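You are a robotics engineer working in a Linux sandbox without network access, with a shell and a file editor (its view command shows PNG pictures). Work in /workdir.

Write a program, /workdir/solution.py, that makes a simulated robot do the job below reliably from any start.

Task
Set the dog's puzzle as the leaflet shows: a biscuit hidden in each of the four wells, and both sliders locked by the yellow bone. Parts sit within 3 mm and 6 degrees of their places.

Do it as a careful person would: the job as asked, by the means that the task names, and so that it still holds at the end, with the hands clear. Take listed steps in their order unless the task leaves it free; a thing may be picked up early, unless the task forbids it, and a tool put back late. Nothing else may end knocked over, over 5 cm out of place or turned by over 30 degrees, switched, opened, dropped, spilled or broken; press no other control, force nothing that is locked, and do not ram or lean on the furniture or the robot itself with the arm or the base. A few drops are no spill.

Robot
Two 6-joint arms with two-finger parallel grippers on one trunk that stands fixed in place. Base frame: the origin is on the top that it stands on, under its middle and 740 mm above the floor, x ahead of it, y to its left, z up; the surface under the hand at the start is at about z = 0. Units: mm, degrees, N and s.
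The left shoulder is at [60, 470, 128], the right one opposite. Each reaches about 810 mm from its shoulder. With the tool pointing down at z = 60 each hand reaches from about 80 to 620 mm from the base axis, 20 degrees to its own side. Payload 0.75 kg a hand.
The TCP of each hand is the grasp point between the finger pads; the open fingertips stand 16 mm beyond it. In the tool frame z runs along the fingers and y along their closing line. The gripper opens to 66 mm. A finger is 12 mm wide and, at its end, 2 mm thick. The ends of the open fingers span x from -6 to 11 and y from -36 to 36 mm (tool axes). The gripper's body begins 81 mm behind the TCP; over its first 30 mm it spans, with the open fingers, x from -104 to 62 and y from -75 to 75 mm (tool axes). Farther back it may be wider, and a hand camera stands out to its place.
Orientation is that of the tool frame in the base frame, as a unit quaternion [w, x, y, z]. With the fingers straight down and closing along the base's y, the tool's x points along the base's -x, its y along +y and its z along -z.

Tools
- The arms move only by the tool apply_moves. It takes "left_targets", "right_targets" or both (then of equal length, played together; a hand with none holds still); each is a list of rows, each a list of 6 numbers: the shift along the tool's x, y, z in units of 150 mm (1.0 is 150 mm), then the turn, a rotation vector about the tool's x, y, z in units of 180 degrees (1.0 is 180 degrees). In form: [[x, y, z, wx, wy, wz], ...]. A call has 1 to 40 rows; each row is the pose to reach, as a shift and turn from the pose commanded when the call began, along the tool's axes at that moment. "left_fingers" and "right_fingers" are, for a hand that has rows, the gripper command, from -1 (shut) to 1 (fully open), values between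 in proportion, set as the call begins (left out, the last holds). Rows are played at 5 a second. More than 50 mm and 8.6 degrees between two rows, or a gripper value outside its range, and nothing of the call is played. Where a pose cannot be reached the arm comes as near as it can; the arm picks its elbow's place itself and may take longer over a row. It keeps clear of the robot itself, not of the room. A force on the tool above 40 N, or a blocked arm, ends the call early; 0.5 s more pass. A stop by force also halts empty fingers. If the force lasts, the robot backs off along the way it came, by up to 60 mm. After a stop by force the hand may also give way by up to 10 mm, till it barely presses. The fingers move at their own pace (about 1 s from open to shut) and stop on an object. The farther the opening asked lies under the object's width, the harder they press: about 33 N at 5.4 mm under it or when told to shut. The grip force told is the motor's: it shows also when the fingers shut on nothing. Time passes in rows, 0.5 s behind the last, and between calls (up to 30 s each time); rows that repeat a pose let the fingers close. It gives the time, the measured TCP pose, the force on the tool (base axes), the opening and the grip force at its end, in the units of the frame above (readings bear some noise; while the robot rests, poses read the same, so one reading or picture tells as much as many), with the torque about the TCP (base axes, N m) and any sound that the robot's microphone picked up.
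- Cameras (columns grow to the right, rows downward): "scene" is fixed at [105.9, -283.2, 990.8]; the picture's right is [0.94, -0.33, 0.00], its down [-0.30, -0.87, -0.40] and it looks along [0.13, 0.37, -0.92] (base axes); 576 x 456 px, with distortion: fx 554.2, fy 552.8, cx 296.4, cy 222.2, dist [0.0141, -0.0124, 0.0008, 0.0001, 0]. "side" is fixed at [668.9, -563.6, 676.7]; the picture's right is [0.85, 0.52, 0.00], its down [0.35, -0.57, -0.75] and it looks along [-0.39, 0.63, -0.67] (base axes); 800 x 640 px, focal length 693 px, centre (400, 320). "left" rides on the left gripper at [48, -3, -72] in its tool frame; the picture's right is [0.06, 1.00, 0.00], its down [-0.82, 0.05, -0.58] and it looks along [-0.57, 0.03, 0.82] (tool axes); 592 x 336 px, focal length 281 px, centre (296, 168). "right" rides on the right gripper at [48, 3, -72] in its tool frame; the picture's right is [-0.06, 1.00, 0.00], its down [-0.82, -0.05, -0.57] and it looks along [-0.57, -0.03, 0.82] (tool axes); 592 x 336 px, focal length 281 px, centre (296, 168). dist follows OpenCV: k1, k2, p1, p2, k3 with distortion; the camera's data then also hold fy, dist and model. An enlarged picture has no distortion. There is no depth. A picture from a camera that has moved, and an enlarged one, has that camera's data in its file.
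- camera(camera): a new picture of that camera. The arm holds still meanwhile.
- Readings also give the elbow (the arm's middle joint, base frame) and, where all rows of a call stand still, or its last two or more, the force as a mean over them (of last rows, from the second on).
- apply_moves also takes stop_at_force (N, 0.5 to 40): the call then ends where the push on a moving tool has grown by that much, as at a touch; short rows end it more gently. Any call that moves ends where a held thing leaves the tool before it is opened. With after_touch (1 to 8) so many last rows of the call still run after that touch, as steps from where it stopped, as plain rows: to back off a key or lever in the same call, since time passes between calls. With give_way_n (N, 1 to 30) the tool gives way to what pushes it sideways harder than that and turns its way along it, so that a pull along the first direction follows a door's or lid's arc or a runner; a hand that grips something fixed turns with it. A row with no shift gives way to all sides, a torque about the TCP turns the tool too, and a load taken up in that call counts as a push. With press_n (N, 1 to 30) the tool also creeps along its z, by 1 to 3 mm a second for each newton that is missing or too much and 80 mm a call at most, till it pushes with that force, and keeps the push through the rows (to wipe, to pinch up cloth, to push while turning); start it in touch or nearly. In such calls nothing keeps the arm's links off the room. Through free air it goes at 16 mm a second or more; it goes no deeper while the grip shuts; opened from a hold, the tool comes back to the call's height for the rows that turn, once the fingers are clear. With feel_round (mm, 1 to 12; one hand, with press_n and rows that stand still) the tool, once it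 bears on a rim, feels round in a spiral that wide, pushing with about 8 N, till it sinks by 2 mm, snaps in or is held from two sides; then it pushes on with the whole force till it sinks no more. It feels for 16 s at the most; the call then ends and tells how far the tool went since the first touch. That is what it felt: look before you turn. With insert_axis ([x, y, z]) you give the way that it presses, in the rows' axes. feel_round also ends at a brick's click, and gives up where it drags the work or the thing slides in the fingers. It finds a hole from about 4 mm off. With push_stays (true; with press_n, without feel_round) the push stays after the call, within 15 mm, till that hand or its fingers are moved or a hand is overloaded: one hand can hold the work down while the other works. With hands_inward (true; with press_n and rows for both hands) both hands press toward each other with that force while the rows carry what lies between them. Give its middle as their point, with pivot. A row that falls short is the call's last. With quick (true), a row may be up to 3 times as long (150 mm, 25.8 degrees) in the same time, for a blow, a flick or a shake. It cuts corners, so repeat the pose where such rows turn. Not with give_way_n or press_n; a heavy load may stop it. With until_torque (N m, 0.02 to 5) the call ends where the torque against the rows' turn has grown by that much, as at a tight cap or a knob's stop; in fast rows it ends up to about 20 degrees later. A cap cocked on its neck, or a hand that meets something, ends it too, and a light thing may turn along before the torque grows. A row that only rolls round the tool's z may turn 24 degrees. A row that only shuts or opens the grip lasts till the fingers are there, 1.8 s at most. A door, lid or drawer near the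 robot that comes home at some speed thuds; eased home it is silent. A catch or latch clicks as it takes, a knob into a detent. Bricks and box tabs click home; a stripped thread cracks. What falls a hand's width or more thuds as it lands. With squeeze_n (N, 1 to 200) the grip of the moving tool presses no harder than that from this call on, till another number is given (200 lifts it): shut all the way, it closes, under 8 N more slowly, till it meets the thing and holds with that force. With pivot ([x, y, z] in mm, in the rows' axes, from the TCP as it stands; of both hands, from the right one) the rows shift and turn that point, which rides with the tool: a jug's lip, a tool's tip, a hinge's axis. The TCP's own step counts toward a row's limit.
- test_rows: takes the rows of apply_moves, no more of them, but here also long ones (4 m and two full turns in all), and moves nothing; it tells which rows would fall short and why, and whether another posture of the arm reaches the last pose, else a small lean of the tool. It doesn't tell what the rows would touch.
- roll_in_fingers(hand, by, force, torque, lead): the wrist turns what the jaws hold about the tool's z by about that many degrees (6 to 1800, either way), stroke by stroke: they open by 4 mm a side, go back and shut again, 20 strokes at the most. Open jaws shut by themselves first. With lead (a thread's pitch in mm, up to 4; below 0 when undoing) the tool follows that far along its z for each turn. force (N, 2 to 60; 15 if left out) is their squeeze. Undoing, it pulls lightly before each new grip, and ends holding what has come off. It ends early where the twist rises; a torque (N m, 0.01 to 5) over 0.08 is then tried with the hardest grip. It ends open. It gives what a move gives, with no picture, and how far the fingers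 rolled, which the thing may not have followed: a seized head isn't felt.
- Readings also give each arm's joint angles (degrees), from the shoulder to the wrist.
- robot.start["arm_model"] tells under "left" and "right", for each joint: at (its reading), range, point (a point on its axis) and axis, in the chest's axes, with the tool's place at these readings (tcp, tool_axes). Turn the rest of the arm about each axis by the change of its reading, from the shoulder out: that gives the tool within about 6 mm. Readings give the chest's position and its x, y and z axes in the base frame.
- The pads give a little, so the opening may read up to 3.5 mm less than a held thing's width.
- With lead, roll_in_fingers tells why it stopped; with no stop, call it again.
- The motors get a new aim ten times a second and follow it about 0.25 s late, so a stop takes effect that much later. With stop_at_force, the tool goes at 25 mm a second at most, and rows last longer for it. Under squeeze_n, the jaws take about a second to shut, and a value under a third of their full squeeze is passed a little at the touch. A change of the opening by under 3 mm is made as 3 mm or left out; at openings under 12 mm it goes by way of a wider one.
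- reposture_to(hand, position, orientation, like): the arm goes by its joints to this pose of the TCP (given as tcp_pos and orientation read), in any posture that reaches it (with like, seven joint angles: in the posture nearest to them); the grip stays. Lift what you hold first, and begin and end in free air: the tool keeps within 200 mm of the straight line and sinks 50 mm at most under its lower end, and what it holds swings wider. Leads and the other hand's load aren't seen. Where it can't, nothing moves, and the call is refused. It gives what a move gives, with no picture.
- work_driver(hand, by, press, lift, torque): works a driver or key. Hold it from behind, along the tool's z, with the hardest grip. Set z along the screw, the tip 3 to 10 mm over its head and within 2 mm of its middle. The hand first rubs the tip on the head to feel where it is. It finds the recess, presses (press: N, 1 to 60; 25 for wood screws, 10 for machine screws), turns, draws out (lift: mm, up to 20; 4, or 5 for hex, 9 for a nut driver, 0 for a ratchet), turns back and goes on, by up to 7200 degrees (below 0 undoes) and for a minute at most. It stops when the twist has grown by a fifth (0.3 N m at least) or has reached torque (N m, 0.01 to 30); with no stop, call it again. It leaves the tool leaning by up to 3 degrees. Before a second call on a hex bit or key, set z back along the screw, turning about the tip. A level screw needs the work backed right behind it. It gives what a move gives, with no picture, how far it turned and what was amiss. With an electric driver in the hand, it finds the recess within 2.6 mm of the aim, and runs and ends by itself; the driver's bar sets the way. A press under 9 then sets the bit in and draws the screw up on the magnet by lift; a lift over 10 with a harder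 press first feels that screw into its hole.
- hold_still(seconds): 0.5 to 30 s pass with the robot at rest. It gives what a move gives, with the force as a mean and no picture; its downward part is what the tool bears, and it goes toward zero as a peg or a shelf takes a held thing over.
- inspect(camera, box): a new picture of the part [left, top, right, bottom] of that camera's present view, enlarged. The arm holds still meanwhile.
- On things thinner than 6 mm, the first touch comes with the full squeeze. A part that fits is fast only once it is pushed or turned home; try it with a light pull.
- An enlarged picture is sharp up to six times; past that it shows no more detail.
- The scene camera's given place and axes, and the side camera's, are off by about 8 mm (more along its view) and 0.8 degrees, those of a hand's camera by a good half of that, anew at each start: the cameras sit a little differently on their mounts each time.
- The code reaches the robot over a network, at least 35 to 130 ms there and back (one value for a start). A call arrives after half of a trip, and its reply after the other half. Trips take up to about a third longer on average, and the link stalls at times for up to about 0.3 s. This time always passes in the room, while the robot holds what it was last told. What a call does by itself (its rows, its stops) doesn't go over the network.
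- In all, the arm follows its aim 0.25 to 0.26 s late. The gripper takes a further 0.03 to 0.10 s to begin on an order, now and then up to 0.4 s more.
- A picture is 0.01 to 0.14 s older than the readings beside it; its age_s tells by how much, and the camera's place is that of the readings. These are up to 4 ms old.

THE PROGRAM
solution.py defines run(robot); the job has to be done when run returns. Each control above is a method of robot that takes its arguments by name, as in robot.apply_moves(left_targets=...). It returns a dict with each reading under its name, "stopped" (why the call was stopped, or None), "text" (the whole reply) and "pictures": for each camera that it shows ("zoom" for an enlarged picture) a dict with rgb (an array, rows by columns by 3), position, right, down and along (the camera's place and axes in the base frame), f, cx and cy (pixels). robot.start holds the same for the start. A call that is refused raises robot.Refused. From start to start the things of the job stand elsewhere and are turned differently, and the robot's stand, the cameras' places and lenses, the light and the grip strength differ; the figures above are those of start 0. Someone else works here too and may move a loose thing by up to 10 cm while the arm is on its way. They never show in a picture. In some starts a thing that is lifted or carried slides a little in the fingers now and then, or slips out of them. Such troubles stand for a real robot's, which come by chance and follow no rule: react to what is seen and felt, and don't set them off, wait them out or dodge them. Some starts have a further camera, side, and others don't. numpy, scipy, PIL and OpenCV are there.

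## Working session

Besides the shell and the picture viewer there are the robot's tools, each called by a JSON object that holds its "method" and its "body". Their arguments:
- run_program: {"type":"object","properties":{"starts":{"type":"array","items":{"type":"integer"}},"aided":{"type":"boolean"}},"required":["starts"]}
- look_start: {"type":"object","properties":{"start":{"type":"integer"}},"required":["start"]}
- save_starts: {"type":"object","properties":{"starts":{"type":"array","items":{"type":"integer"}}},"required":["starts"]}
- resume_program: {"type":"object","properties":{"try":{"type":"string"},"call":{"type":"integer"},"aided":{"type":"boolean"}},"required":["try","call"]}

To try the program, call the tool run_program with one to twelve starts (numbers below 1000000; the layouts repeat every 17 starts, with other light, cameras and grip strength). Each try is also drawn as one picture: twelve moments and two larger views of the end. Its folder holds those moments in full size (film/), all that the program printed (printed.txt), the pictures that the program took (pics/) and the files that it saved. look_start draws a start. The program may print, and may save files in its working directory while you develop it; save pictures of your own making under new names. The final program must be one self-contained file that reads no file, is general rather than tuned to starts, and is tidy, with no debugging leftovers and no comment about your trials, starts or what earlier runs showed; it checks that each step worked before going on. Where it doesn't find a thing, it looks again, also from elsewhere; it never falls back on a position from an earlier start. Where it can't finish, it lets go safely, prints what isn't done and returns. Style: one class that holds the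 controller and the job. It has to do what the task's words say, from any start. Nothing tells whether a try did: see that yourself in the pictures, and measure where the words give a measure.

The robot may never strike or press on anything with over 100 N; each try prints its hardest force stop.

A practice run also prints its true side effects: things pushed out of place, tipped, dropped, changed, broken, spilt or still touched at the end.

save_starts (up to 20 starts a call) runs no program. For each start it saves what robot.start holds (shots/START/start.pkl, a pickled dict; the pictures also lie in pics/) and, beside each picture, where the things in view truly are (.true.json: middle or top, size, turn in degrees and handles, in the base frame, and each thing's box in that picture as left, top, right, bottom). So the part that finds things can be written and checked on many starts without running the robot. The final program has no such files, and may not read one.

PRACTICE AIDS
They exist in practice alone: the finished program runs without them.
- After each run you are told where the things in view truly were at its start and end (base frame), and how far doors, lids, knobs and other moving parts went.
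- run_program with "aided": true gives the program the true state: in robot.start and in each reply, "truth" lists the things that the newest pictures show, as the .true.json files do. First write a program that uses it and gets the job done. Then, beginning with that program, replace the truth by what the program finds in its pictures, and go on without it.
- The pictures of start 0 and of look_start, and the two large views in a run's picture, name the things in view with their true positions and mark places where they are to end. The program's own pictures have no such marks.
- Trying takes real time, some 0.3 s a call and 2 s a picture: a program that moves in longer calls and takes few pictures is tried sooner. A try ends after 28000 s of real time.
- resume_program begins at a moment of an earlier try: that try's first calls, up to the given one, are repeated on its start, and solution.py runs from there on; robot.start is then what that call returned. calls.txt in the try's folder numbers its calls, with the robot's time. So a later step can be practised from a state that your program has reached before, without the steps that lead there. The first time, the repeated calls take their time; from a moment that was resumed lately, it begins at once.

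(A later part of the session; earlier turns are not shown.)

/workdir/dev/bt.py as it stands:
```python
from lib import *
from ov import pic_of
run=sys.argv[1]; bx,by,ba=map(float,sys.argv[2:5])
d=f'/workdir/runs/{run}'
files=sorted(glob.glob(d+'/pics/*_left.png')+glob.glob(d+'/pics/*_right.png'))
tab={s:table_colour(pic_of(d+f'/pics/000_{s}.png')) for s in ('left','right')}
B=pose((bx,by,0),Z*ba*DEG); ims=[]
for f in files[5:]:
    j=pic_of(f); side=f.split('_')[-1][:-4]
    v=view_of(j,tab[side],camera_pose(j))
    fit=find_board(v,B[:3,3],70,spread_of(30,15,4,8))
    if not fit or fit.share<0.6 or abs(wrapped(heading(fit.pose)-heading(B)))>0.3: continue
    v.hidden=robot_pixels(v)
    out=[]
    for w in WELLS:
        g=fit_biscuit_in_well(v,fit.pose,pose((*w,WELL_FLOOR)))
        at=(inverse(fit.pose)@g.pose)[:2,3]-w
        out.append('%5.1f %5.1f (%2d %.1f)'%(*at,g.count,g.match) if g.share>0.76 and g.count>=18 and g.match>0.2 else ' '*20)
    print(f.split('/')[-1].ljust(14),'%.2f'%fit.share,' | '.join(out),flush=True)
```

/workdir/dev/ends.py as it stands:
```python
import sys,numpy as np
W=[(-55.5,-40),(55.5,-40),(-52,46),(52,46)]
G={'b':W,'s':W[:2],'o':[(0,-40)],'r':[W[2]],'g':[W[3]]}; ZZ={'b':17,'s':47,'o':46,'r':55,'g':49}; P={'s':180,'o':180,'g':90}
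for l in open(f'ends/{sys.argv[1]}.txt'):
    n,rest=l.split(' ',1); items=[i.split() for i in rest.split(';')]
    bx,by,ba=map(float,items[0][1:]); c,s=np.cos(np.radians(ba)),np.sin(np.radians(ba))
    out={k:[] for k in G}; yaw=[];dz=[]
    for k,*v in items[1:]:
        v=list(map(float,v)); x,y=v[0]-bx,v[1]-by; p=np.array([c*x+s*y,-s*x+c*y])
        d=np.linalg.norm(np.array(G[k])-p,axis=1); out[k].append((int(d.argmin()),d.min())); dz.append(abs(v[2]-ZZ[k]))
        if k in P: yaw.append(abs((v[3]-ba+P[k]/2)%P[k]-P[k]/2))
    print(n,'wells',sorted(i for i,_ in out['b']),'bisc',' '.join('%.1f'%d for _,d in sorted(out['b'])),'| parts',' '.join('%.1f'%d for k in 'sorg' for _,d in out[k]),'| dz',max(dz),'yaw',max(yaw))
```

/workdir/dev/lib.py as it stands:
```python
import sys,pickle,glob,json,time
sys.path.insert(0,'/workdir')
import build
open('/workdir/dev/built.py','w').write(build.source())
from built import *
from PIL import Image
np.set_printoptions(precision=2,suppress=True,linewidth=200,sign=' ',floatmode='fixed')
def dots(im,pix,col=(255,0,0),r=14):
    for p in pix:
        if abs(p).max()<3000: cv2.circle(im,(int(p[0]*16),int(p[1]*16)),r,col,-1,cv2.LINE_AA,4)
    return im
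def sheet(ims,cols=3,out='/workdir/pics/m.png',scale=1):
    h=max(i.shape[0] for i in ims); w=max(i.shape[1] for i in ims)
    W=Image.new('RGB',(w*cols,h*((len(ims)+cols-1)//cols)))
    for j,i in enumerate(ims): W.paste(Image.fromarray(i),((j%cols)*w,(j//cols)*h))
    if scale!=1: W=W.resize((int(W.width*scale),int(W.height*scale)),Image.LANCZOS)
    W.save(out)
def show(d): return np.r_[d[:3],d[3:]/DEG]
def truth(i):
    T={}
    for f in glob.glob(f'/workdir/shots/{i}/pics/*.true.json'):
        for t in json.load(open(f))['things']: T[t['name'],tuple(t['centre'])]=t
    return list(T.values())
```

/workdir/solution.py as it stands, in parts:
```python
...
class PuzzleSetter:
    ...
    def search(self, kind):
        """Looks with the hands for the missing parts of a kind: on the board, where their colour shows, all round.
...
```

View /workdir/runs/044_start3012/film.png

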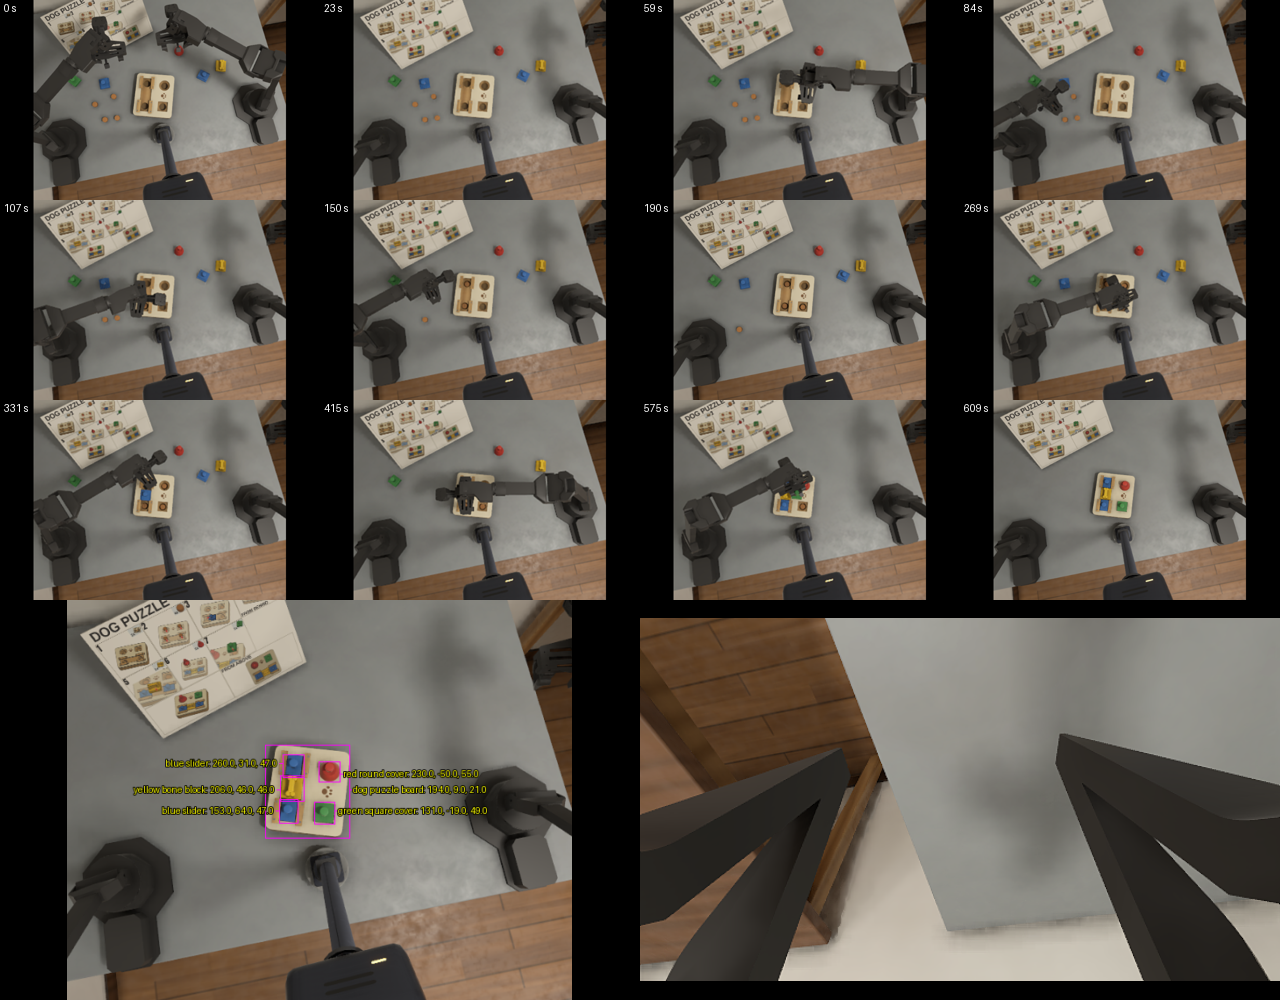

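{"method": "run_program", "body": {"starts": [3013,3014,3015,3016,3017,3018,3019,3020,3021,3022,3023,3024]}}

```text
start 3013: the program ran to its end; ended at 672 s after 480 calls; force stops 0; side effects: none; picture: runs/045_start3013/film.png
truly, at the start (base frame, mm): dog puzzle board middle [213.0, -97.0, 21.0], turned -180.0 degrees; dog biscuit middle [355.0, 61.0, 8.0], turned 12.0 degrees; dog biscuit middle [285.0, 185.0, 8.0], turned 50.0 degrees; dog biscuit middle [432.0, 24.0, 8.0], turned -33.0 degrees; dog biscuit middle [388.0, 210.0, 8.0], turned -165.0 degrees; blue slider middle [463.0, 124.0, 18.0], turned -3.0 degrees; blue slider middle [340.0, -245.0, 18.0], turned 166.0 degrees; yellow bone block middle [132.0, -323.0, 17.0], turned -28.0 degrees; red round cover middle [242.0, -277.0, 26.0], turned 33.0 degrees; green square cover middle [316.0, 308.0, 20.0], turned -15.0 degrees; leaflet middle [631.0, -97.0, 133.0], turned -90.0 degrees
truly, at the end (base frame, mm): dog puzzle board middle [211.0, -98.0, 21.0], turned -180.0 degrees; dog biscuit middle [157.0, -58.0, 17.0], turned -14.0 degrees; dog biscuit middle [264.0, -143.0, 17.0], turned -13.0 degrees; blue slider middle [156.0, -59.0, 47.0], turned 0.0 degrees; blue slider middle [267.0, -59.0, 47.0], turned -180.0 degrees; yellow bone block middle [210.0, -59.0, 46.0], turned 0.0 degrees; red round cover middle [264.0, -145.0, 55.0], turned 166.0 degrees; green square cover middle [160.0, -144.0, 49.0], turned 0.0 degrees
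Setback: the biscuit is no longer where it was
The puzzle is set.

start 3014: the program ran to its end; ended at 673 s after 512 calls; force stops 0; side effects: none; picture: runs/045_start3014/film.png
truly, at the start (base frame, mm): dog puzzle board middle [245.0, 10.0, 21.0], turned 137.0 degrees; dog biscuit middle [234.0, 221.0, 8.0], turned -103.0 degrees; dog biscuit middle [253.0, 272.0, 8.0], turned -14.0 degrees; dog biscuit middle [315.0, 250.0, 8.0], turned -86.0 degrees; dog biscuit middle [373.0, 280.0, 8.0], turned 67.0 degrees; blue slider middle [477.0, 101.0, 18.0], turned 114.0 degrees; blue slider middle [299.0, -316.0, 18.0], turned 159.0 degrees; yellow bone block middle [198.0, -230.0, 17.0], turned 177.0 degrees; red round cover middle [479.0, -200.0, 26.0], turned 169.0 degrees; green square cover middle [468.0, 314.0, 20.0], turned -37.0 degrees; leaflet middle [662.0, 50.0, 133.0], turned -82.0 degrees
truly, at the end (base frame, mm): dog puzzle board middle [241.0, 7.0, 21.0], turned 138.0 degrees; dog biscuit middle [249.0, -60.0, 17.0], turned -120.0 degrees; dog biscuit middle [228.0, 75.0, 17.0], turned 17.0 degrees; dog biscuit middle [310.0, 0.0, 17.0], turned -1.0 degrees; dog biscuit middle [171.0, 8.0, 17.0], turned -125.0 degrees; blue slider middle [227.0, 75.0, 47.0], turned 138.0 degrees; blue slider middle [309.0, -1.0, 47.0], turned 138.0 degrees; yellow bone block middle [269.0, 37.0, 46.0], turned 138.0 degrees; red round cover middle [249.0, -63.0, 55.0], turned -144.0 degrees; green square cover middle [171.0, 9.0, 49.0], turned -42.0 degrees
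Setback: the slider is not where it was
Setback: the slider is not where it was
The puzzle is set.

start 3015: the program ran to its end; ended at 584 s after 423 calls; force stops 0; side effects: none; picture: runs/045_start3015/film.png
truly, at the start (base frame, mm): dog puzzle board middle [235.0, -42.0, 21.0], turned 28.0 degrees; dog biscuit middle [186.0, 129.0, 8.0], turned -64.0 degrees; dog biscuit middle [148.0, 283.0, 8.0], turned -57.0 degrees; dog biscuit middle [322.0, 209.0, 8.0], turned 60.0 degrees; dog biscuit middle [291.0, 309.0, 8.0], turned 67.0 degrees; blue slider middle [438.0, 224.0, 18.0], turned 110.0 degrees; blue slider middle [304.0, -372.0, 18.0], turned 136.0 degrees; yellow bone block middle [493.0, -245.0, 17.0], turned 25.0 degrees; red round cover middle [210.0, -317.0, 26.0], turned -109.0 degrees; green square cover middle [359.0, 300.0, 20.0], turned -30.0 degrees; leaflet middle [640.0, 60.0, 133.0], turned -96.0 degrees
truly, at the end (base frame, mm): dog puzzle board middle [235.0, -42.0, 21.0], turned 28.0 degrees; dog biscuit middle [303.0, -51.0, 17.0], turned -68.0 degrees; dog biscuit middle [205.0, -103.0, 17.0], turned -148.0 degrees; dog biscuit middle [166.0, -25.0, 17.0], turned -91.0 degrees; dog biscuit middle [258.0, 24.0, 17.0], turned -133.0 degrees; blue slider middle [303.0, -50.0, 47.0], turned 28.0 degrees; blue slider middle [204.0, -103.0, 47.0], turned -152.0 degrees; yellow bone block middle [253.0, -78.0, 46.0], turned 28.0 degrees; red round cover middle [167.0, -27.0, 55.0], turned -53.0 degrees; green square cover middle [259.0, 23.0, 49.0], turned 118.0 degrees
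The puzzle is set.

start 3016: the program ran to its end; ended at 716 s after 492 calls; force stops 0; side effects: none; picture: runs/045_start3016/film.png
truly, at the start (base frame, mm): dog puzzle board middle [308.0, -64.0, 21.0], turned -180.0 degrees; dog biscuit middle [265.0, 106.0, 8.0], turned -91.0 degrees; dog biscuit middle [206.0, 140.0, 8.0], turned 158.0 degrees; dog biscuit middle [258.0, 166.0, 8.0], turned -132.0 degrees; dog biscuit middle [198.0, 251.0, 8.0], turned 165.0 degrees; blue slider middle [418.0, 126.0, 18.0], turned -173.0 degrees; blue slider middle [283.0, -294.0, 18.0], turned -17.0 degrees; yellow bone block middle [160.0, -241.0, 17.0], turned 74.0 degrees; red round cover middle [380.0, -206.0, 26.0], turned 110.0 degrees; green square cover middle [304.0, 319.0, 20.0], turned 172.0 degrees; leaflet middle [586.0, -112.0, 133.0], turned -97.0 degrees
truly, at the end (base frame, mm): dog puzzle board middle [305.0, -61.0, 21.0], turned -178.0 degrees; dog biscuit middle [359.0, -105.0, 17.0], turned -121.0 degrees; dog biscuit middle [248.0, -24.0, 17.0], turned 156.0 degrees; dog biscuit middle [255.0, -108.0, 17.0], turned -59.0 degrees; dog biscuit middle [357.0, -19.0, 17.0], turned 152.0 degrees; blue slider middle [248.0, -24.0, 47.0], turned -178.0 degrees; blue slider middle [359.0, -19.0, 47.0], turned 2.0 degrees; yellow bone block middle [304.0, -22.0, 46.0], turned 1.0 degrees; red round cover middle [358.0, -107.0, 55.0], turned -101.0 degrees; green square cover middle [254.0, -108.0, 49.0], turned -179.0 degrees
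Setback: the slider is no longer where it was
The puzzle is set.

start 3017: the program ran to its end; ended at 646 s after 484 calls; force stops 0; side effects: none; picture: runs/045_start3017/film.png
truly, at the start (base frame, mm): dog puzzle board middle [219.0, 12.0, 21.0], turned -11.0 degrees; dog biscuit middle [234.0, 201.0, 8.0], turned 77.0 degrees; dog biscuit middle [251.0, 265.0, 8.0], turned -53.0 degrees; dog biscuit middle [325.0, 179.0, 8.0], turned 2.0 degrees; dog biscuit middle [332.0, 294.0, 8.0], turned 102.0 degrees; blue slider middle [462.0, 129.0, 18.0], turned -60.0 degrees; blue slider middle [325.0, -422.0, 18.0], turned -52.0 degrees; yellow bone block middle [292.0, -294.0, 17.0], turned 104.0 degrees; red round cover middle [209.0, -146.0, 26.0], turned 95.0 degrees; green square cover middle [494.0, 214.0, 20.0], turned -106.0 degrees; leaflet middle [632.0, -152.0, 133.0], turned -104.0 degrees
truly, at the end (base frame, mm): dog puzzle board middle [218.0, 12.0, 21.0], turned -11.0 degrees; dog biscuit middle [276.0, 46.0, 17.0], turned 167.0 degrees; dog biscuit middle [176.0, 68.0, 17.0], turned -21.0 degrees; dog biscuit middle [265.0, -38.0, 17.0], turned -55.0 degrees; dog biscuit middle [157.0, -17.0, 17.0], turned 34.0 degrees; blue slider middle [265.0, -38.0, 47.0], turned -11.0 degrees; blue slider middle [155.0, -15.0, 47.0], turned 169.0 degrees; yellow bone block middle [210.0, -28.0, 46.0], turned 169.0 degrees; red round cover middle [175.0, 67.0, 55.0], turned 115.0 degrees; green square cover middle [277.0, 48.0, 49.0], turned -101.0 degrees
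The puzzle is set.

start 3018: the program ran to its end; ended at 733 s after 518 calls; force stops 0; side effects: none; picture: runs/045_start3018/film.png
truly, at the start (base frame, mm): dog puzzle board middle [368.0, -108.0, 21.0], turned -82.0 degrees; dog biscuit middle [175.0, -35.0, 8.0], turned 164.0 degrees; dog biscuit middle [244.0, 60.0, 8.0], turned 101.0 degrees; dog biscuit middle [443.0, 80.0, 8.0], turned -125.0 degrees; dog biscuit middle [336.0, 221.0, 8.0], turned -55.0 degrees; blue slider middle [377.0, 89.0, 18.0], turned 0.0 degrees; blue slider middle [347.0, -320.0, 18.0], turned 90.0 degrees; yellow bone block middle [458.0, -429.0, 17.0], turned -22.0 degrees; red round cover middle [160.0, -248.0, 26.0], turned -90.0 degrees; green square cover middle [357.0, 294.0, 20.0], turned -133.0 degrees; leaflet middle [640.0, -10.0, 133.0], turned -76.0 degrees
truly, at the end (base frame, mm): dog puzzle board middle [364.0, -105.0, 21.0], turned -83.0 degrees; dog biscuit middle [332.0, -165.0, 17.0], turned 125.0 degrees; dog biscuit middle [318.0, -56.0, 17.0], turned 45.0 degrees; dog biscuit middle [402.0, -48.0, 17.0], turned -151.0 degrees; dog biscuit middle [415.0, -151.0, 17.0], turned 163.0 degrees; blue slider middle [332.0, -166.0, 47.0], turned -83.0 degrees; blue slider middle [317.0, -55.0, 47.0], turned 97.0 degrees; yellow bone block middle [324.0, -111.0, 46.0], turned 96.0 degrees; red round cover middle [403.0, -49.0, 55.0], turned -99.0 degrees; green square cover middle [416.0, -151.0, 49.0], turned -82.0 degrees
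Setback: the slider is not where it was
The puzzle is set.

start 3019: the program ran to its end; ended at 630 s after 430 calls; force stops 0; side effects: none; picture: runs/045_start3019/film.png
truly, at the start (base frame, mm): dog puzzle board middle [217.0, -48.0, 21.0], turned -92.0 degrees; dog biscuit middle [-5.0, 223.0, 8.0], turned 141.0 degrees; dog biscuit middle [141.0, 304.0, 8.0], turned 40.0 degrees; dog biscuit middle [72.0, 88.0, 8.0], turned 164.0 degrees; dog biscuit middle [234.0, 221.0, 8.0], turned 138.0 degrees; blue slider middle [233.0, 134.0, 18.0], turned 179.0 degrees; blue slider middle [108.0, -309.0, 18.0], turned -42.0 degrees; yellow bone block middle [16.0, -172.0, 17.0], turned 152.0 degrees; red round cover middle [284.0, -230.0, 26.0], turned 115.0 degrees; green square cover middle [219.0, 340.0, 20.0], turned 50.0 degrees; leaflet middle [511.0, -137.0, 133.0], turned -86.0 degrees
truly, at the end (base frame, mm): dog puzzle board middle [216.0, -48.0, 21.0], turned -92.0 degrees; dog biscuit middle [263.0, 2.0, 17.0], turned -166.0 degrees; dog biscuit middle [174.0, -103.0, 17.0], turned -92.0 degrees; dog biscuit middle [178.0, 10.0, 17.0], turned -32.0 degrees; blue slider middle [173.0, -103.0, 47.0], turned 88.0 degrees; blue slider middle [179.0, 9.0, 47.0], turned -92.0 degrees; yellow bone block middle [175.0, -48.0, 46.0], turned 87.0 degrees; red round cover middle [264.0, 1.0, 55.0], turned 127.0 degrees; green square cover middle [259.0, -101.0, 49.0], turned 88.0 degrees
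Setback: the slider needs another grip
The puzzle is set.

start 3020: the program ran to its end; ended at 579 s after 435 calls; force stops 0; side effects: none; picture: runs/045_start3020/film.png
truly, at the start (base frame, mm): dog puzzle board middle [285.0, 15.0, 21.0], turned -120.0 degrees; dog biscuit middle [85.0, 170.0, 8.0], turned 136.0 degrees; dog biscuit middle [193.0, 369.0, 8.0], turned -57.0 degrees; dog biscuit middle [194.0, 233.0, 8.0], turned -75.0 degrees; dog biscuit middle [116.0, 240.0, 8.0], turned -156.0 degrees; blue slider middle [340.0, 221.0, 18.0], turned -79.0 degrees; blue slider middle [387.0, -339.0, 18.0], turned 51.0 degrees; yellow bone block middle [254.0, -234.0, 17.0], turned 140.0 degrees; red round cover middle [392.0, -176.0, 26.0], turned 95.0 degrees; green square cover middle [361.0, 305.0, 20.0], turned 160.0 degrees; leaflet middle [562.0, 11.0, 133.0], turned -87.0 degrees
truly, at the end (base frame, mm): dog puzzle board middle [284.0, 16.0, 21.0], turned -120.0 degrees; dog biscuit middle [222.0, -12.0, 17.0], turned 135.0 degrees; dog biscuit middle [298.0, -52.0, 17.0], turned 154.0 degrees; dog biscuit middle [349.0, 38.0, 17.0], turned -70.0 degrees; dog biscuit middle [278.0, 84.0, 17.0], turned 157.0 degrees; blue slider middle [277.0, 85.0, 47.0], turned -120.0 degrees; blue slider middle [222.0, -13.0, 47.0], turned 60.0 degrees; yellow bone block middle [248.0, 36.0, 46.0], turned -120.0 degrees; red round cover middle [349.0, 38.0, 55.0], turned 110.0 degrees; green square cover middle [297.0, -51.0, 49.0], turned 60.0 degrees
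Setback: the biscuit is no longer where it was
The puzzle is set.

start 3021: the program ran to its end; ended at 654 s after 469 calls; force stops 0; side effects: none; picture: runs/045_start3021/film.png
truly, at the start (base frame, mm): dog puzzle board middle [295.0, 9.0, 21.0], turned -174.0 degrees; dog biscuit middle [180.0, 155.0, 8.0], turned -140.0 degrees; dog biscuit middle [254.0, 338.0, 8.0], turned -41.0 degrees; dog biscuit middle [251.0, 205.0, 8.0], turned -80.0 degrees; dog biscuit middle [289.0, 280.0, 8.0], turned 64.0 degrees; blue slider middle [505.0, 149.0, 18.0], turned -60.0 degrees; blue slider middle [253.0, -388.0, 18.0], turned -45.0 degrees; yellow bone block middle [286.0, -164.0, 17.0], turned 7.0 degrees; red round cover middle [485.0, -65.0, 26.0], turned 178.0 degrees; green square cover middle [416.0, 348.0, 20.0], turned -142.0 degrees; leaflet middle [673.0, -35.0, 133.0], turned -88.0 degrees
truly, at the end (base frame, mm): dog puzzle board middle [293.0, 8.0, 21.0], turned -174.0 degrees; dog biscuit middle [350.0, -32.0, 17.0], turned -70.0 degrees; dog biscuit middle [247.0, -42.0, 17.0], turned 66.0 degrees; blue slider middle [344.0, 54.0, 47.0], turned 6.0 degrees; blue slider middle [233.0, 42.0, 47.0], turned -174.0 degrees; yellow bone block middle [288.0, 48.0, 46.0], turned 6.0 degrees; red round cover middle [349.0, -33.0, 55.0], turned -162.0 degrees; green square cover middle [246.0, -43.0, 49.0], turned -174.0 degrees
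Setback: the slider needs another grip
Setback: the bone is no longer where it was
The puzzle is set.

start 3022: the program ran to its end; ended at 739 s after 563 calls; force stops 0; side effects: none; picture: runs/045_start3022/film.png
truly, at the start (base frame, mm): dog puzzle board middle [331.0, -130.0, 21.0], turned -94.0 degrees; dog biscuit middle [212.0, 79.0, 8.0], turned -113.0 degrees; dog biscuit middle [144.0, 50.0, 8.0], turned 153.0 degrees; dog biscuit middle [166.0, -25.0, 8.0], turned 37.0 degrees; dog biscuit middle [250.0, 286.0, 8.0], turned -1.0 degrees; blue slider middle [498.0, 14.0, 18.0], turned 82.0 degrees; blue slider middle [367.0, -310.0, 18.0], turned -156.0 degrees; yellow bone block middle [250.0, -350.0, 17.0], turned 14.0 degrees; red round cover middle [501.0, -265.0, 26.0], turned -178.0 degrees; green square cover middle [365.0, 98.0, 20.0], turned 153.0 degrees; leaflet middle [658.0, -146.0, 133.0], turned -88.0 degrees
truly, at the end (base frame, mm): dog puzzle board middle [328.0, -133.0, 21.0], turned -93.0 degrees; dog biscuit middle [371.0, -186.0, 17.0], turned -148.0 degrees; dog biscuit middle [293.0, -75.0, 17.0], turned -165.0 degrees; dog biscuit middle [287.0, -184.0, 17.0], turned -123.0 degrees; dog biscuit middle [377.0, -83.0, 17.0], turned -104.0 degrees; blue slider middle [285.0, -187.0, 47.0], turned 87.0 degrees; blue slider middle [291.0, -75.0, 47.0], turned -93.0 degrees; yellow bone block middle [288.0, -132.0, 46.0], turned 87.0 degrees; red round cover middle [377.0, -84.0, 55.0], turned -153.0 degrees; green square cover middle [371.0, -187.0, 49.0], turned 177.0 degrees
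Setback: the slider does not go in
The puzzle is set.

start 3023: the program ran to its end; ended at 604 s after 453 calls; force stops 0; side effects: none; picture: runs/045_start3023/film.png
truly, at the start (base frame, mm): dog puzzle board middle [198.0, -43.0, 21.0], turned -68.0 degrees; dog biscuit middle [391.0, -233.0, 8.0], turned 11.0 degrees; dog biscuit middle [299.0, -287.0, 8.0], turned -135.0 degrees; dog biscuit middle [233.0, -246.0, 8.0], turned -146.0 degrees; dog biscuit middle [181.0, -260.0, 8.0], turned 92.0 degrees; blue slider middle [16.0, -127.0, 18.0], turned -115.0 degrees; blue slider middle [145.0, 278.0, 18.0], turned 90.0 degrees; yellow bone block middle [276.0, 218.0, 17.0], turned 164.0 degrees; red round cover middle [21.0, 234.0, 26.0], turned -73.0 degrees; green square cover middle [111.0, -249.0, 20.0], turned -113.0 degrees
truly, at the end (base frame, mm): dog puzzle board middle [195.0, -38.0, 21.0], turned -70.0 degrees; dog biscuit middle [219.0, 25.0, 17.0], turned 29.0 degrees; dog biscuit middle [177.0, -106.0, 17.0], turned -55.0 degrees; dog biscuit middle [255.0, -73.0, 17.0], turned -141.0 degrees; dog biscuit middle [138.0, -1.0, 17.0], turned 139.0 degrees; blue slider middle [176.0, -105.0, 47.0], turned -70.0 degrees; blue slider middle [138.0, 1.0, 47.0], turned 110.0 degrees; yellow bone block middle [157.0, -51.0, 46.0], turned -70.0 degrees; red round cover middle [220.0, 27.0, 55.0], turned 125.0 degrees; green square cover middle [255.0, -72.0, 49.0], turned -160.0 degrees
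The puzzle is set.

start 3024: the program ran to its end; ended at 679 s after 504 calls; force stops 0; side effects: none; picture: runs/045_start3024/film.png
truly, at the start (base frame, mm): dog puzzle board middle [246.0, 54.0, 21.0], turned -36.0 degrees; dog biscuit middle [222.0, -210.0, 8.0], turned -140.0 degrees; dog biscuit middle [162.0, -281.0, 8.0], turned 70.0 degrees; dog biscuit middle [191.0, -144.0, 8.0], turned 51.0 degrees; dog biscuit middle [58.0, -171.0, 8.0], turned 90.0 degrees; blue slider middle [-30.0, -194.0, 18.0], turned 163.0 degrees; blue slider middle [46.0, 226.0, 18.0], turned 39.0 degrees; yellow bone block middle [261.0, 304.0, 17.0], turned -119.0 degrees; red round cover middle [151.0, 267.0, 26.0], turned 142.0 degrees; green square cover middle [358.0, -135.0, 20.0], turned -100.0 degrees
truly, at the end (base frame, mm): dog puzzle board middle [246.0, 54.0, 21.0], turned -36.0 degrees; dog biscuit middle [179.0, 54.0, 17.0], turned -167.0 degrees; dog biscuit middle [314.0, 60.0, 17.0], turned -177.0 degrees; dog biscuit middle [269.0, -11.0, 17.0], turned 42.0 degrees; dog biscuit middle [231.0, 120.0, 17.0], turned 153.0 degrees; blue slider middle [268.0, -11.0, 47.0], turned 144.0 degrees; blue slider middle [177.0, 53.0, 47.0], turned 144.0 degrees; yellow bone block middle [222.0, 23.0, 46.0], turned 144.0 degrees; red round cover middle [230.0, 121.0, 55.0], turned 79.0 degrees; green square cover middle [315.0, 60.0, 49.0], turned -126.0 degrees
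Setback: the biscuit is no longer where it was
The puzzle is set.
```

```bash
cd /workdir/dev; cat > ends/045.txt <<'E'
3013 B 211 -98 -180; b 157 -58 17; b 264 -143 17; s 156 -59 47 0; s 267 -59 47 -180; o 210 -59 46 0; r 264 -145 55; g 160 -144 49 0
3014 B 241 7 138; b 249 -60 17; b 228 75 17; b 310 0 17; b 171 8 17; s 227 75 47 138; s 309 -1 47 138; o 269 37 46 138; r 249 -63 55; g 171 9 49 -42
3015 B 235 -42 28; b 303 -51 17; b 205 -103 17; b 166 -25 17; b 258 24 17; s 303 -50 47 28; s 204 -103 47 -152; o 253 -78 46 28; r 167 -27 55; g 259 23 49 118
3016 B 305 -61 -178; b 359 -105 17; b 248 -24 17; b 255 -108 17; b 357 -19 17; s 248 -24 47 -178; s 359 -19 47 2; o 304 -22 46 1; r 358 -107 55; g 254 -108 49 -179
3017 B 218 12 -11; b 276 46 17; b 176 68 17; b 265 -38 17; b 157 -17 17; s 265 -38 47 -11; s 155 -15 47 169; o 210 -28 46 169; r 175 67 55; g 277 48 49 -101
3018 B 364 -105 -83; b 332 -165 17; b 318 -56 17; b 402 -48 17; b 415 -151 17; s 332 -166 47 -83; s 317 -55 47 97; o 324 -111 46 96; r 403 -49 55; g 416 -151 49 -82
3019 B 216 -48 -92; b 263 2 17; b 174 -103 17; b 178 10 17; s 173 -103 47 88; s 179 9 47 -92; o 175 -48 46 87; r 264 1 55; g 259 -101 49 88
3020 B 284 16 -120; b 222 -12 17; b 298 -52 17; b 349 38 17; b 278 84 17; s 277 85 47 -120; s 222 -13 47 60; o 248 36 46 -120; r 349 38 55; g 297 -51 49 60
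3021 B 293 8 -174; b 350 -32 17; b 247 -42 17; s 344 54 47 6; s 233 42 47 -174; o 288 48 46 6; r 349 -33 55; g 246 -43 49 -174
3022 B 328 -133 -93; b 371 -186 17; b 293 -75 17; b 287 -184 17; b 377 -83 17; s 285 -187 47 87; s 291 -75 47 -93; o 288 -132 46 87; r 377 -84 55; g 371 -187 49 177
3023 B 195 -38 -70; b 219 25 17; b 177 -106 17; b 255 -73 17; b 138 -1 17; s 176 -105 47 -70; s 138 1 47 110; o 157 -51 46 -70; r 220 27 55; g 255 -72 49 -160
3024 B 246 54 -36; b 179 54 17; b 314 60 17; b 269 -11 17; b 231 120 17; s 268 -11 47 144; s 177 53 47 144; o 222 23 46 144; r 230 121 55; g 315 60 49 -126
E
python3 ends.py 045
export OMP_NUM_THREADS=1
(python3 bt.py 045_start3013 211 -98 -180 > /tmp/b13.txt 2>&1; python3 bt.py 045_start3022 328 -133 -93 > /tmp/b22.txt 2>&1) &
(python3 bt.py 045_start3019 216 -48 -92 > /tmp/b19.txt 2>&1; python3 bt.py 045_start3021 293 8 -174 > /tmp/b21.txt 2>&1); wait
for f in b13 b19 b21 b22; do echo == $f; python3 - /tmp/$f.txt <<'E'
import sys
L=[l.rstrip('\n') for l in open(sys.argv[1])]
for k in range(4):
    seen=[(l[:14].strip(),l[20:].split(' | ')[k].strip()) for l in L if len(l[20:].split(' | '))==4 and l[20:].split(' | ')[k].strip()]
    print('well',k,seen[-3:])
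E
done
```

```text
3013 wells [1, 2] bisc 1.5 1.4 | parts 1.1 1.1 1.4 1.4 1.0 | dz 0.0 yaw 0.0
3014 wells [0, 1, 2, 3] bisc 1.1 1.9 2.0 0.7 | parts 1.2 0.6 1.3 1.0 1.5 | dz 0.0 yaw 0.0
3015 wells [0, 1, 2, 3] bisc 0.4 0.3 1.7 1.6 | parts 1.3 0.9 1.0 1.3 0.3 | dz 0.0 yaw 0.0
3016 wells [0, 1, 2, 3] bisc 2.1 1.0 0.5 0.9 | parts 1.0 0.1 1.1 1.9 1.0 | dz 0.0 yaw 1.0
3017 wells [0, 1, 2, 3] bisc 1.2 0.2 1.0 2.2 | parts 0.2 1.9 0.8 0.7 1.1 | dz 0.0 yaw 0.0
3018 wells [0, 1, 2, 3] bisc 1.3 0.9 1.3 1.0 | parts 1.4 0.6 1.2 1.3 0.0 | dz 0.0 yaw 1.0
3019 wells [0, 1, 2] bisc 1.1 0.9 0.9 | parts 1.4 1.0 1.7 1.4 1.3 | dz 0.0 yaw 1.0
3020 wells [0, 1, 2, 3] bisc 0.9 0.4 0.8 0.2 | parts 0.9 1.0 1.4 0.8 1.3 | dz 0.0 yaw 0.0
3021 wells [2, 3] bisc 0.6 1.5 | parts 0.4 0.6 0.8 0.9 0.2 | dz 0.0 yaw 0.0
3022 wells [0, 1, 2, 3] bisc 2.1 3.0 0.6 1.4 | parts 0.7 0.5 1.1 0.6 0.4 | dz 0.0 yaw 0.0
3023 wells [0, 1, 2, 3] bisc 1.5 2.2 2.2 2.1 | parts 1.2 0.7 0.8 0.6 1.3 | dz 0.0 yaw 0.0
3024 wells [0, 1, 2, 3] bisc 1.4 1.6 1.8 1.3 | parts 0.6 1.4 1.4 1.2 0.7 | dz 0.0 yaw 0.0
== b13
well 0 [('186_right.png', '-0.1  -1.2 (29 1.0)'), ('276_right.png', '-0.0  -0.6 (40 1.0)'), ('279_right.png', '0.2  -0.5 (38 1.0)')]
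well 1 [('346_left.png', '-0.3   0.2 (40 1.0)'), ('350_left.png', '-0.2  -0.3 (39 1.0)'), ('353_left.png', '-0.1   0.4 (29 0.9)')]
well 2 [('424_right.png', '-0.4  -0.8 (39 1.0)'), ('428_right.png', '-0.6  -1.1 (39 1.0)'), ('431_right.png', '-0.4  -2.0 (30 1.0)')]
well 3 [('466_right.png', '-1.1  -1.1 (40 1.0)'), ('482_right.png', '0.6   0.1 (40 1.0)'), ('485_right.png', '0.6  -0.3 (38 1.0)')]
== b19
well 0 [('262_right.png', '-0.9  -1.0 (40 1.0)'), ('265_right.png', '-0.6  -1.0 (40 1.0)'), ('268_right.png', '-0.8  -0.9 (40 1.0)')]
well 1 [('326_left.png', '1.3   0.4 (40 1.0)'), ('330_right.png', '0.8   0.4 (40 1.0)'), ('333_right.png', '1.2   0.5 (40 1.0)')]
well 2 [('333_right.png', '0.3   0.3 (40 1.0)'), ('391_right.png', '-0.5   0.1 (21 1.0)'), ('394_right.png', '0.2  -0.2 (39 1.0)')]
well 3 [('366_right.png', '0.4  -0.8 (39 1.0)'), ('391_right.png', '-0.2  -0.9 (29 1.0)'), ('431_right.png', '0.1  -1.4 (39 1.0)')]
== b21
well 0 [('266_left.png', '-2.3  -0.2 (35 1.0)'), ('269_left.png', '-1.3   0.2 (40 1.0)'), ('272_left.png', '-1.3   0.2 (39 1.0)')]
well 1 [('343_left.png', '-0.0  -0.8 (39 1.0)'), ('346_left.png', '-0.1  -0.7 (37 1.0)'), ('349_left.png', '0.8  -0.8 (40 1.0)')]
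well 2 [('349_left.png', '0.7   0.4 (40 1.0)'), ('378_right.png', '-0.3  -0.7 (40 1.0)'), ('433_right.png', '0.2   0.1 (40 1.0)')]
well 3 [('401_right.png', '-0.6  -1.1 (31 0.9)'), ('448_right.png', '-0.9  -0.8 (32 1.0)'), ('472_right.png', '-0.9  -0.6 (39 1.0)')]
== b22
well 0 [('326_right.png', '0.0   1.0 (39 1.0)'), ('330_right.png', '0.4   1.1 (40 1.0)'), ('333_right.png', '-0.1   0.7 (39 1.0)')]
well 1 [('418_right.png', '-0.5   0.6 (19 0.8)'), ('431_right.png', '-0.5   1.1 (40 1.0)'), ('437_right.png', '-1.1   1.0 (39 1.0)')]
well 2 [('496_right.png', '-1.3   0.2 (39 1.0)'), ('510_right.png', '0.6   0.1 (39 1.0)'), ('513_right.png', '0.2   0.0 (39 1.0)')]
well 3 [('510_right.png', '0.6  -0.4 (29 1.0)'), ('531_right.png', '-0.3  -0.0 (32 1.0)'), ('549_right.png', '-0.7  -0.4 (40 1.0)')]
```

View /workdir/runs/045_start3022/film.png

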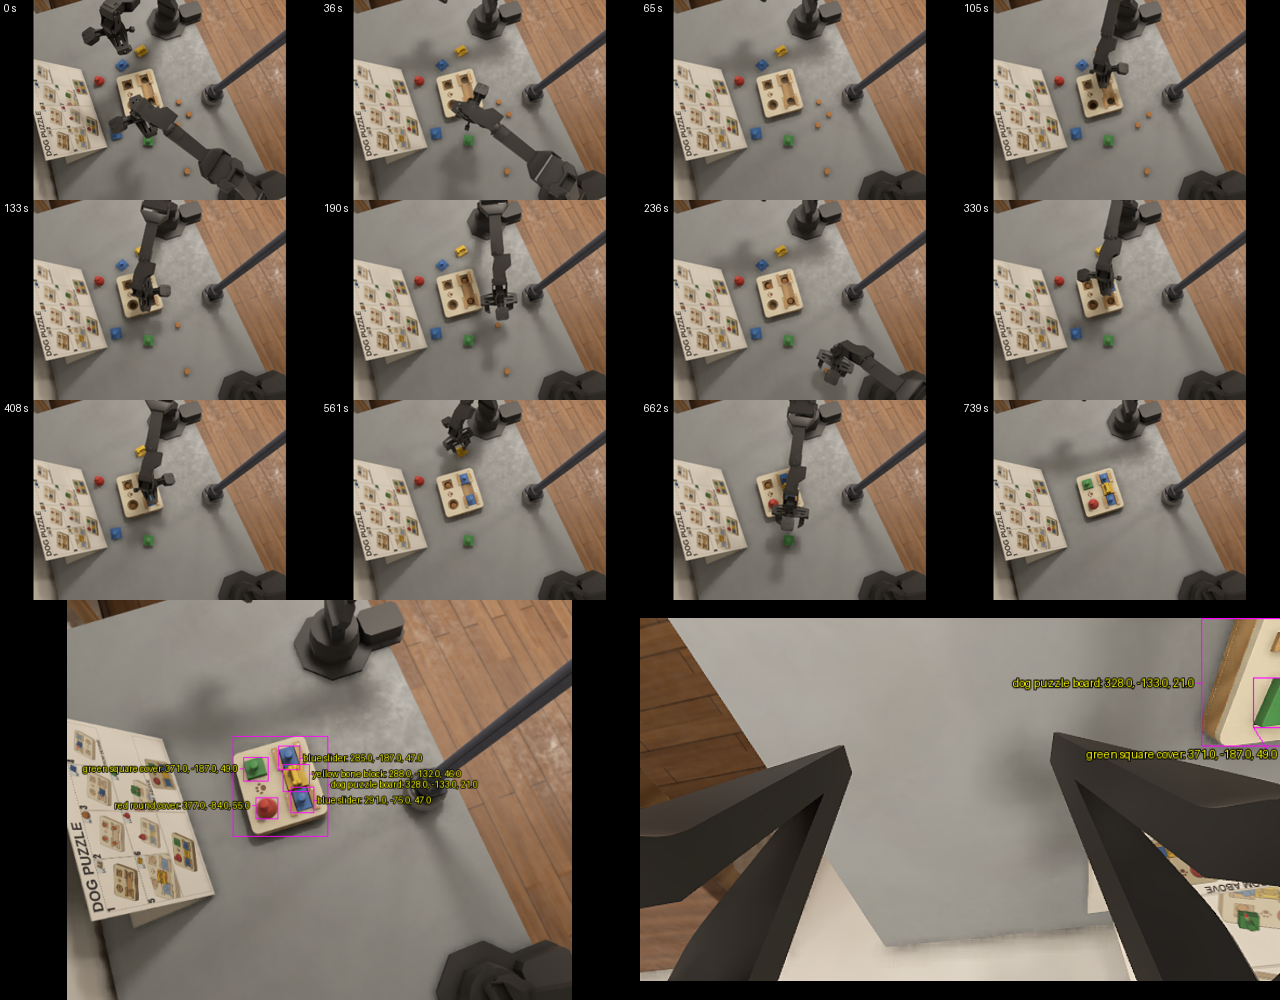

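```bash
cd /workdir; md5sum solution.py runs/045_start3024/solution.py runs/044_start3001/solution.py; head -22 solution.py; echo ...; grep -n "#" solution.py | cut -c1-150; grep -n "print(\|^class \|^def run" solution.py; python3 -m pyflakes solution.py 2>&1 | head; python3 - <<'E'
import ast,re,collections
s=open('/workdir/solution.py').read(); t=ast.parse(s)
names=[n.name for n in ast.walk(t) if isinstance(n,ast.FunctionDef)]+[x.id for n in t.body if isinstance(n,ast.Assign) for g in n.targets for x in ast.walk(g) if isinstance(x,ast.Name)]
w=collections.Counter(re.findall(r'\w+',s)); print('unused:',[n for n in names if w[n]<2 and n!='__init__'])
print([l.strip() for l in s.splitlines() if re.search(r'trial|debug|earlier run|practice|truth|TODO',l,re.I)])
E
cat runs/04[45]_start*/printed.txt | grep -v "puzzle is set" | sort | uniq -c
python3 - <<'E'
import numpy as np
st={9:(368,-108),10:(217,-48),11:(285,14),12:(295,9),13:(331,-130),14:(198,-43),15:(246,54),16:(388,234),0:(356,23),1:(352,49),2:(350,9),3:(193,9),4:(213,-97),5:(245,10),6:(235,-42),7:(308,-64),8:(219,12)}
print(max((round(float(np.hypot(float(l.split()[2])-st[int(l.split()[0])%17][0],float(l.split()[3])-st[int(l.split()[0])%17][1])),1),l.split()[0]) for f in ('044','045') for l in open(f'/workdir/dev/ends/{f}.txt')))
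E
```

```text
26e18bada06893a582bd4c263d9b6a4e  solution.py
26e18bada06893a582bd4c263d9b6a4e  runs/045_start3024/solution.py
26e18bada06893a582bd4c263d9b6a4e  runs/044_start3001/solution.py
"""Sets the dog's puzzle: four biscuits, two sliders, the bone and both covers.

Poses are 4 x 4 matrices, lengths are in mm and angles in radians.
"""
from contextlib import suppress
from dataclasses import make_dataclass
from itertools import chain
from types import SimpleNamespace as Record

import cv2
import numpy as np

DEG = np.pi / 180
X, Y, Z = np.eye(3)


# ---------------------------------------------------------------- poses

def rotation(vector):
    return cv2.Rodrigues(np.asarray(vector, float))[0]


...
17:# ---------------------------------------------------------------- poses
119:# ---------------------------------------------------------------- shapes
120:# The board's x runs along its channel, its y from the channel toward the paw print.
224:# solids: convex pieces; posts: (radius, height) of cylinders round it; period: the turn that looks the same (0: any);
225:# tips, hold: heights of the fingertips and of the pads' touch in the grip; squeeze: the grip's force in N;
226:# hue, palest: its range of hues and least saturation; tint: the mix of colours that shows it best.
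248:# The leaflet's frame lies in the middle of its lower edge, with y pointing to its back.
276:# ---------------------------------------------------------------- pictures
341:# ---------------------------------------------------------------- fitting shapes to edges
434:# ---------------------------------------------------------------- the board
488:# ---------------------------------------------------------------- the leaflet
522:# ---------------------------------------------------------------- the loose parts
745:# ---------------------------------------------------------------- the arms
752:# How far a joint's aim leads the joint while it turns backward and forward, and the least turn worth asking for.
755:# Spread of the errors in an arm's readings: one offset for each joint, then a shift and a turn of the tool.
886:# ---------------------------------------------------------------- room to move
927:# ---------------------------------------------------------------- the controller and the job
973:    # ------------------------------------------------------------ moving
1132:    # ------------------------------------------------------------ looking
1363:    # ------------------------------------------------------------ planning
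1461:    # ------------------------------------------------------------ taking hold
1541:    # ------------------------------------------------------------ putting down
1635:        along = 0 * X if kind is SLIDER else X  # a slider finds no wall along the channel
1787:    # ------------------------------------------------------------ the job
937:class PuzzleSetter:
1839:            print(f'Setback: {setback}')
1860:        print(f'Not done: {undone}.' if undone else 'The puzzle is set.')
1895:def run(robot):
python3.13: No module named pyflakes
unused: []
[]
      5 Setback: the biscuit is no longer where it was
      1 Setback: the biscuit is not where it was
      1 Setback: the bone is no longer where it was
      1 Setback: the bone is not where it was
      1 Setback: the slider does not go in
      1 Setback: the slider is no longer where it was
      3 Setback: the slider is not where it was
      6 Setback: the slider needs another grip
      1 Setback: the square cover is not where it was
(8.5, '3009')
```

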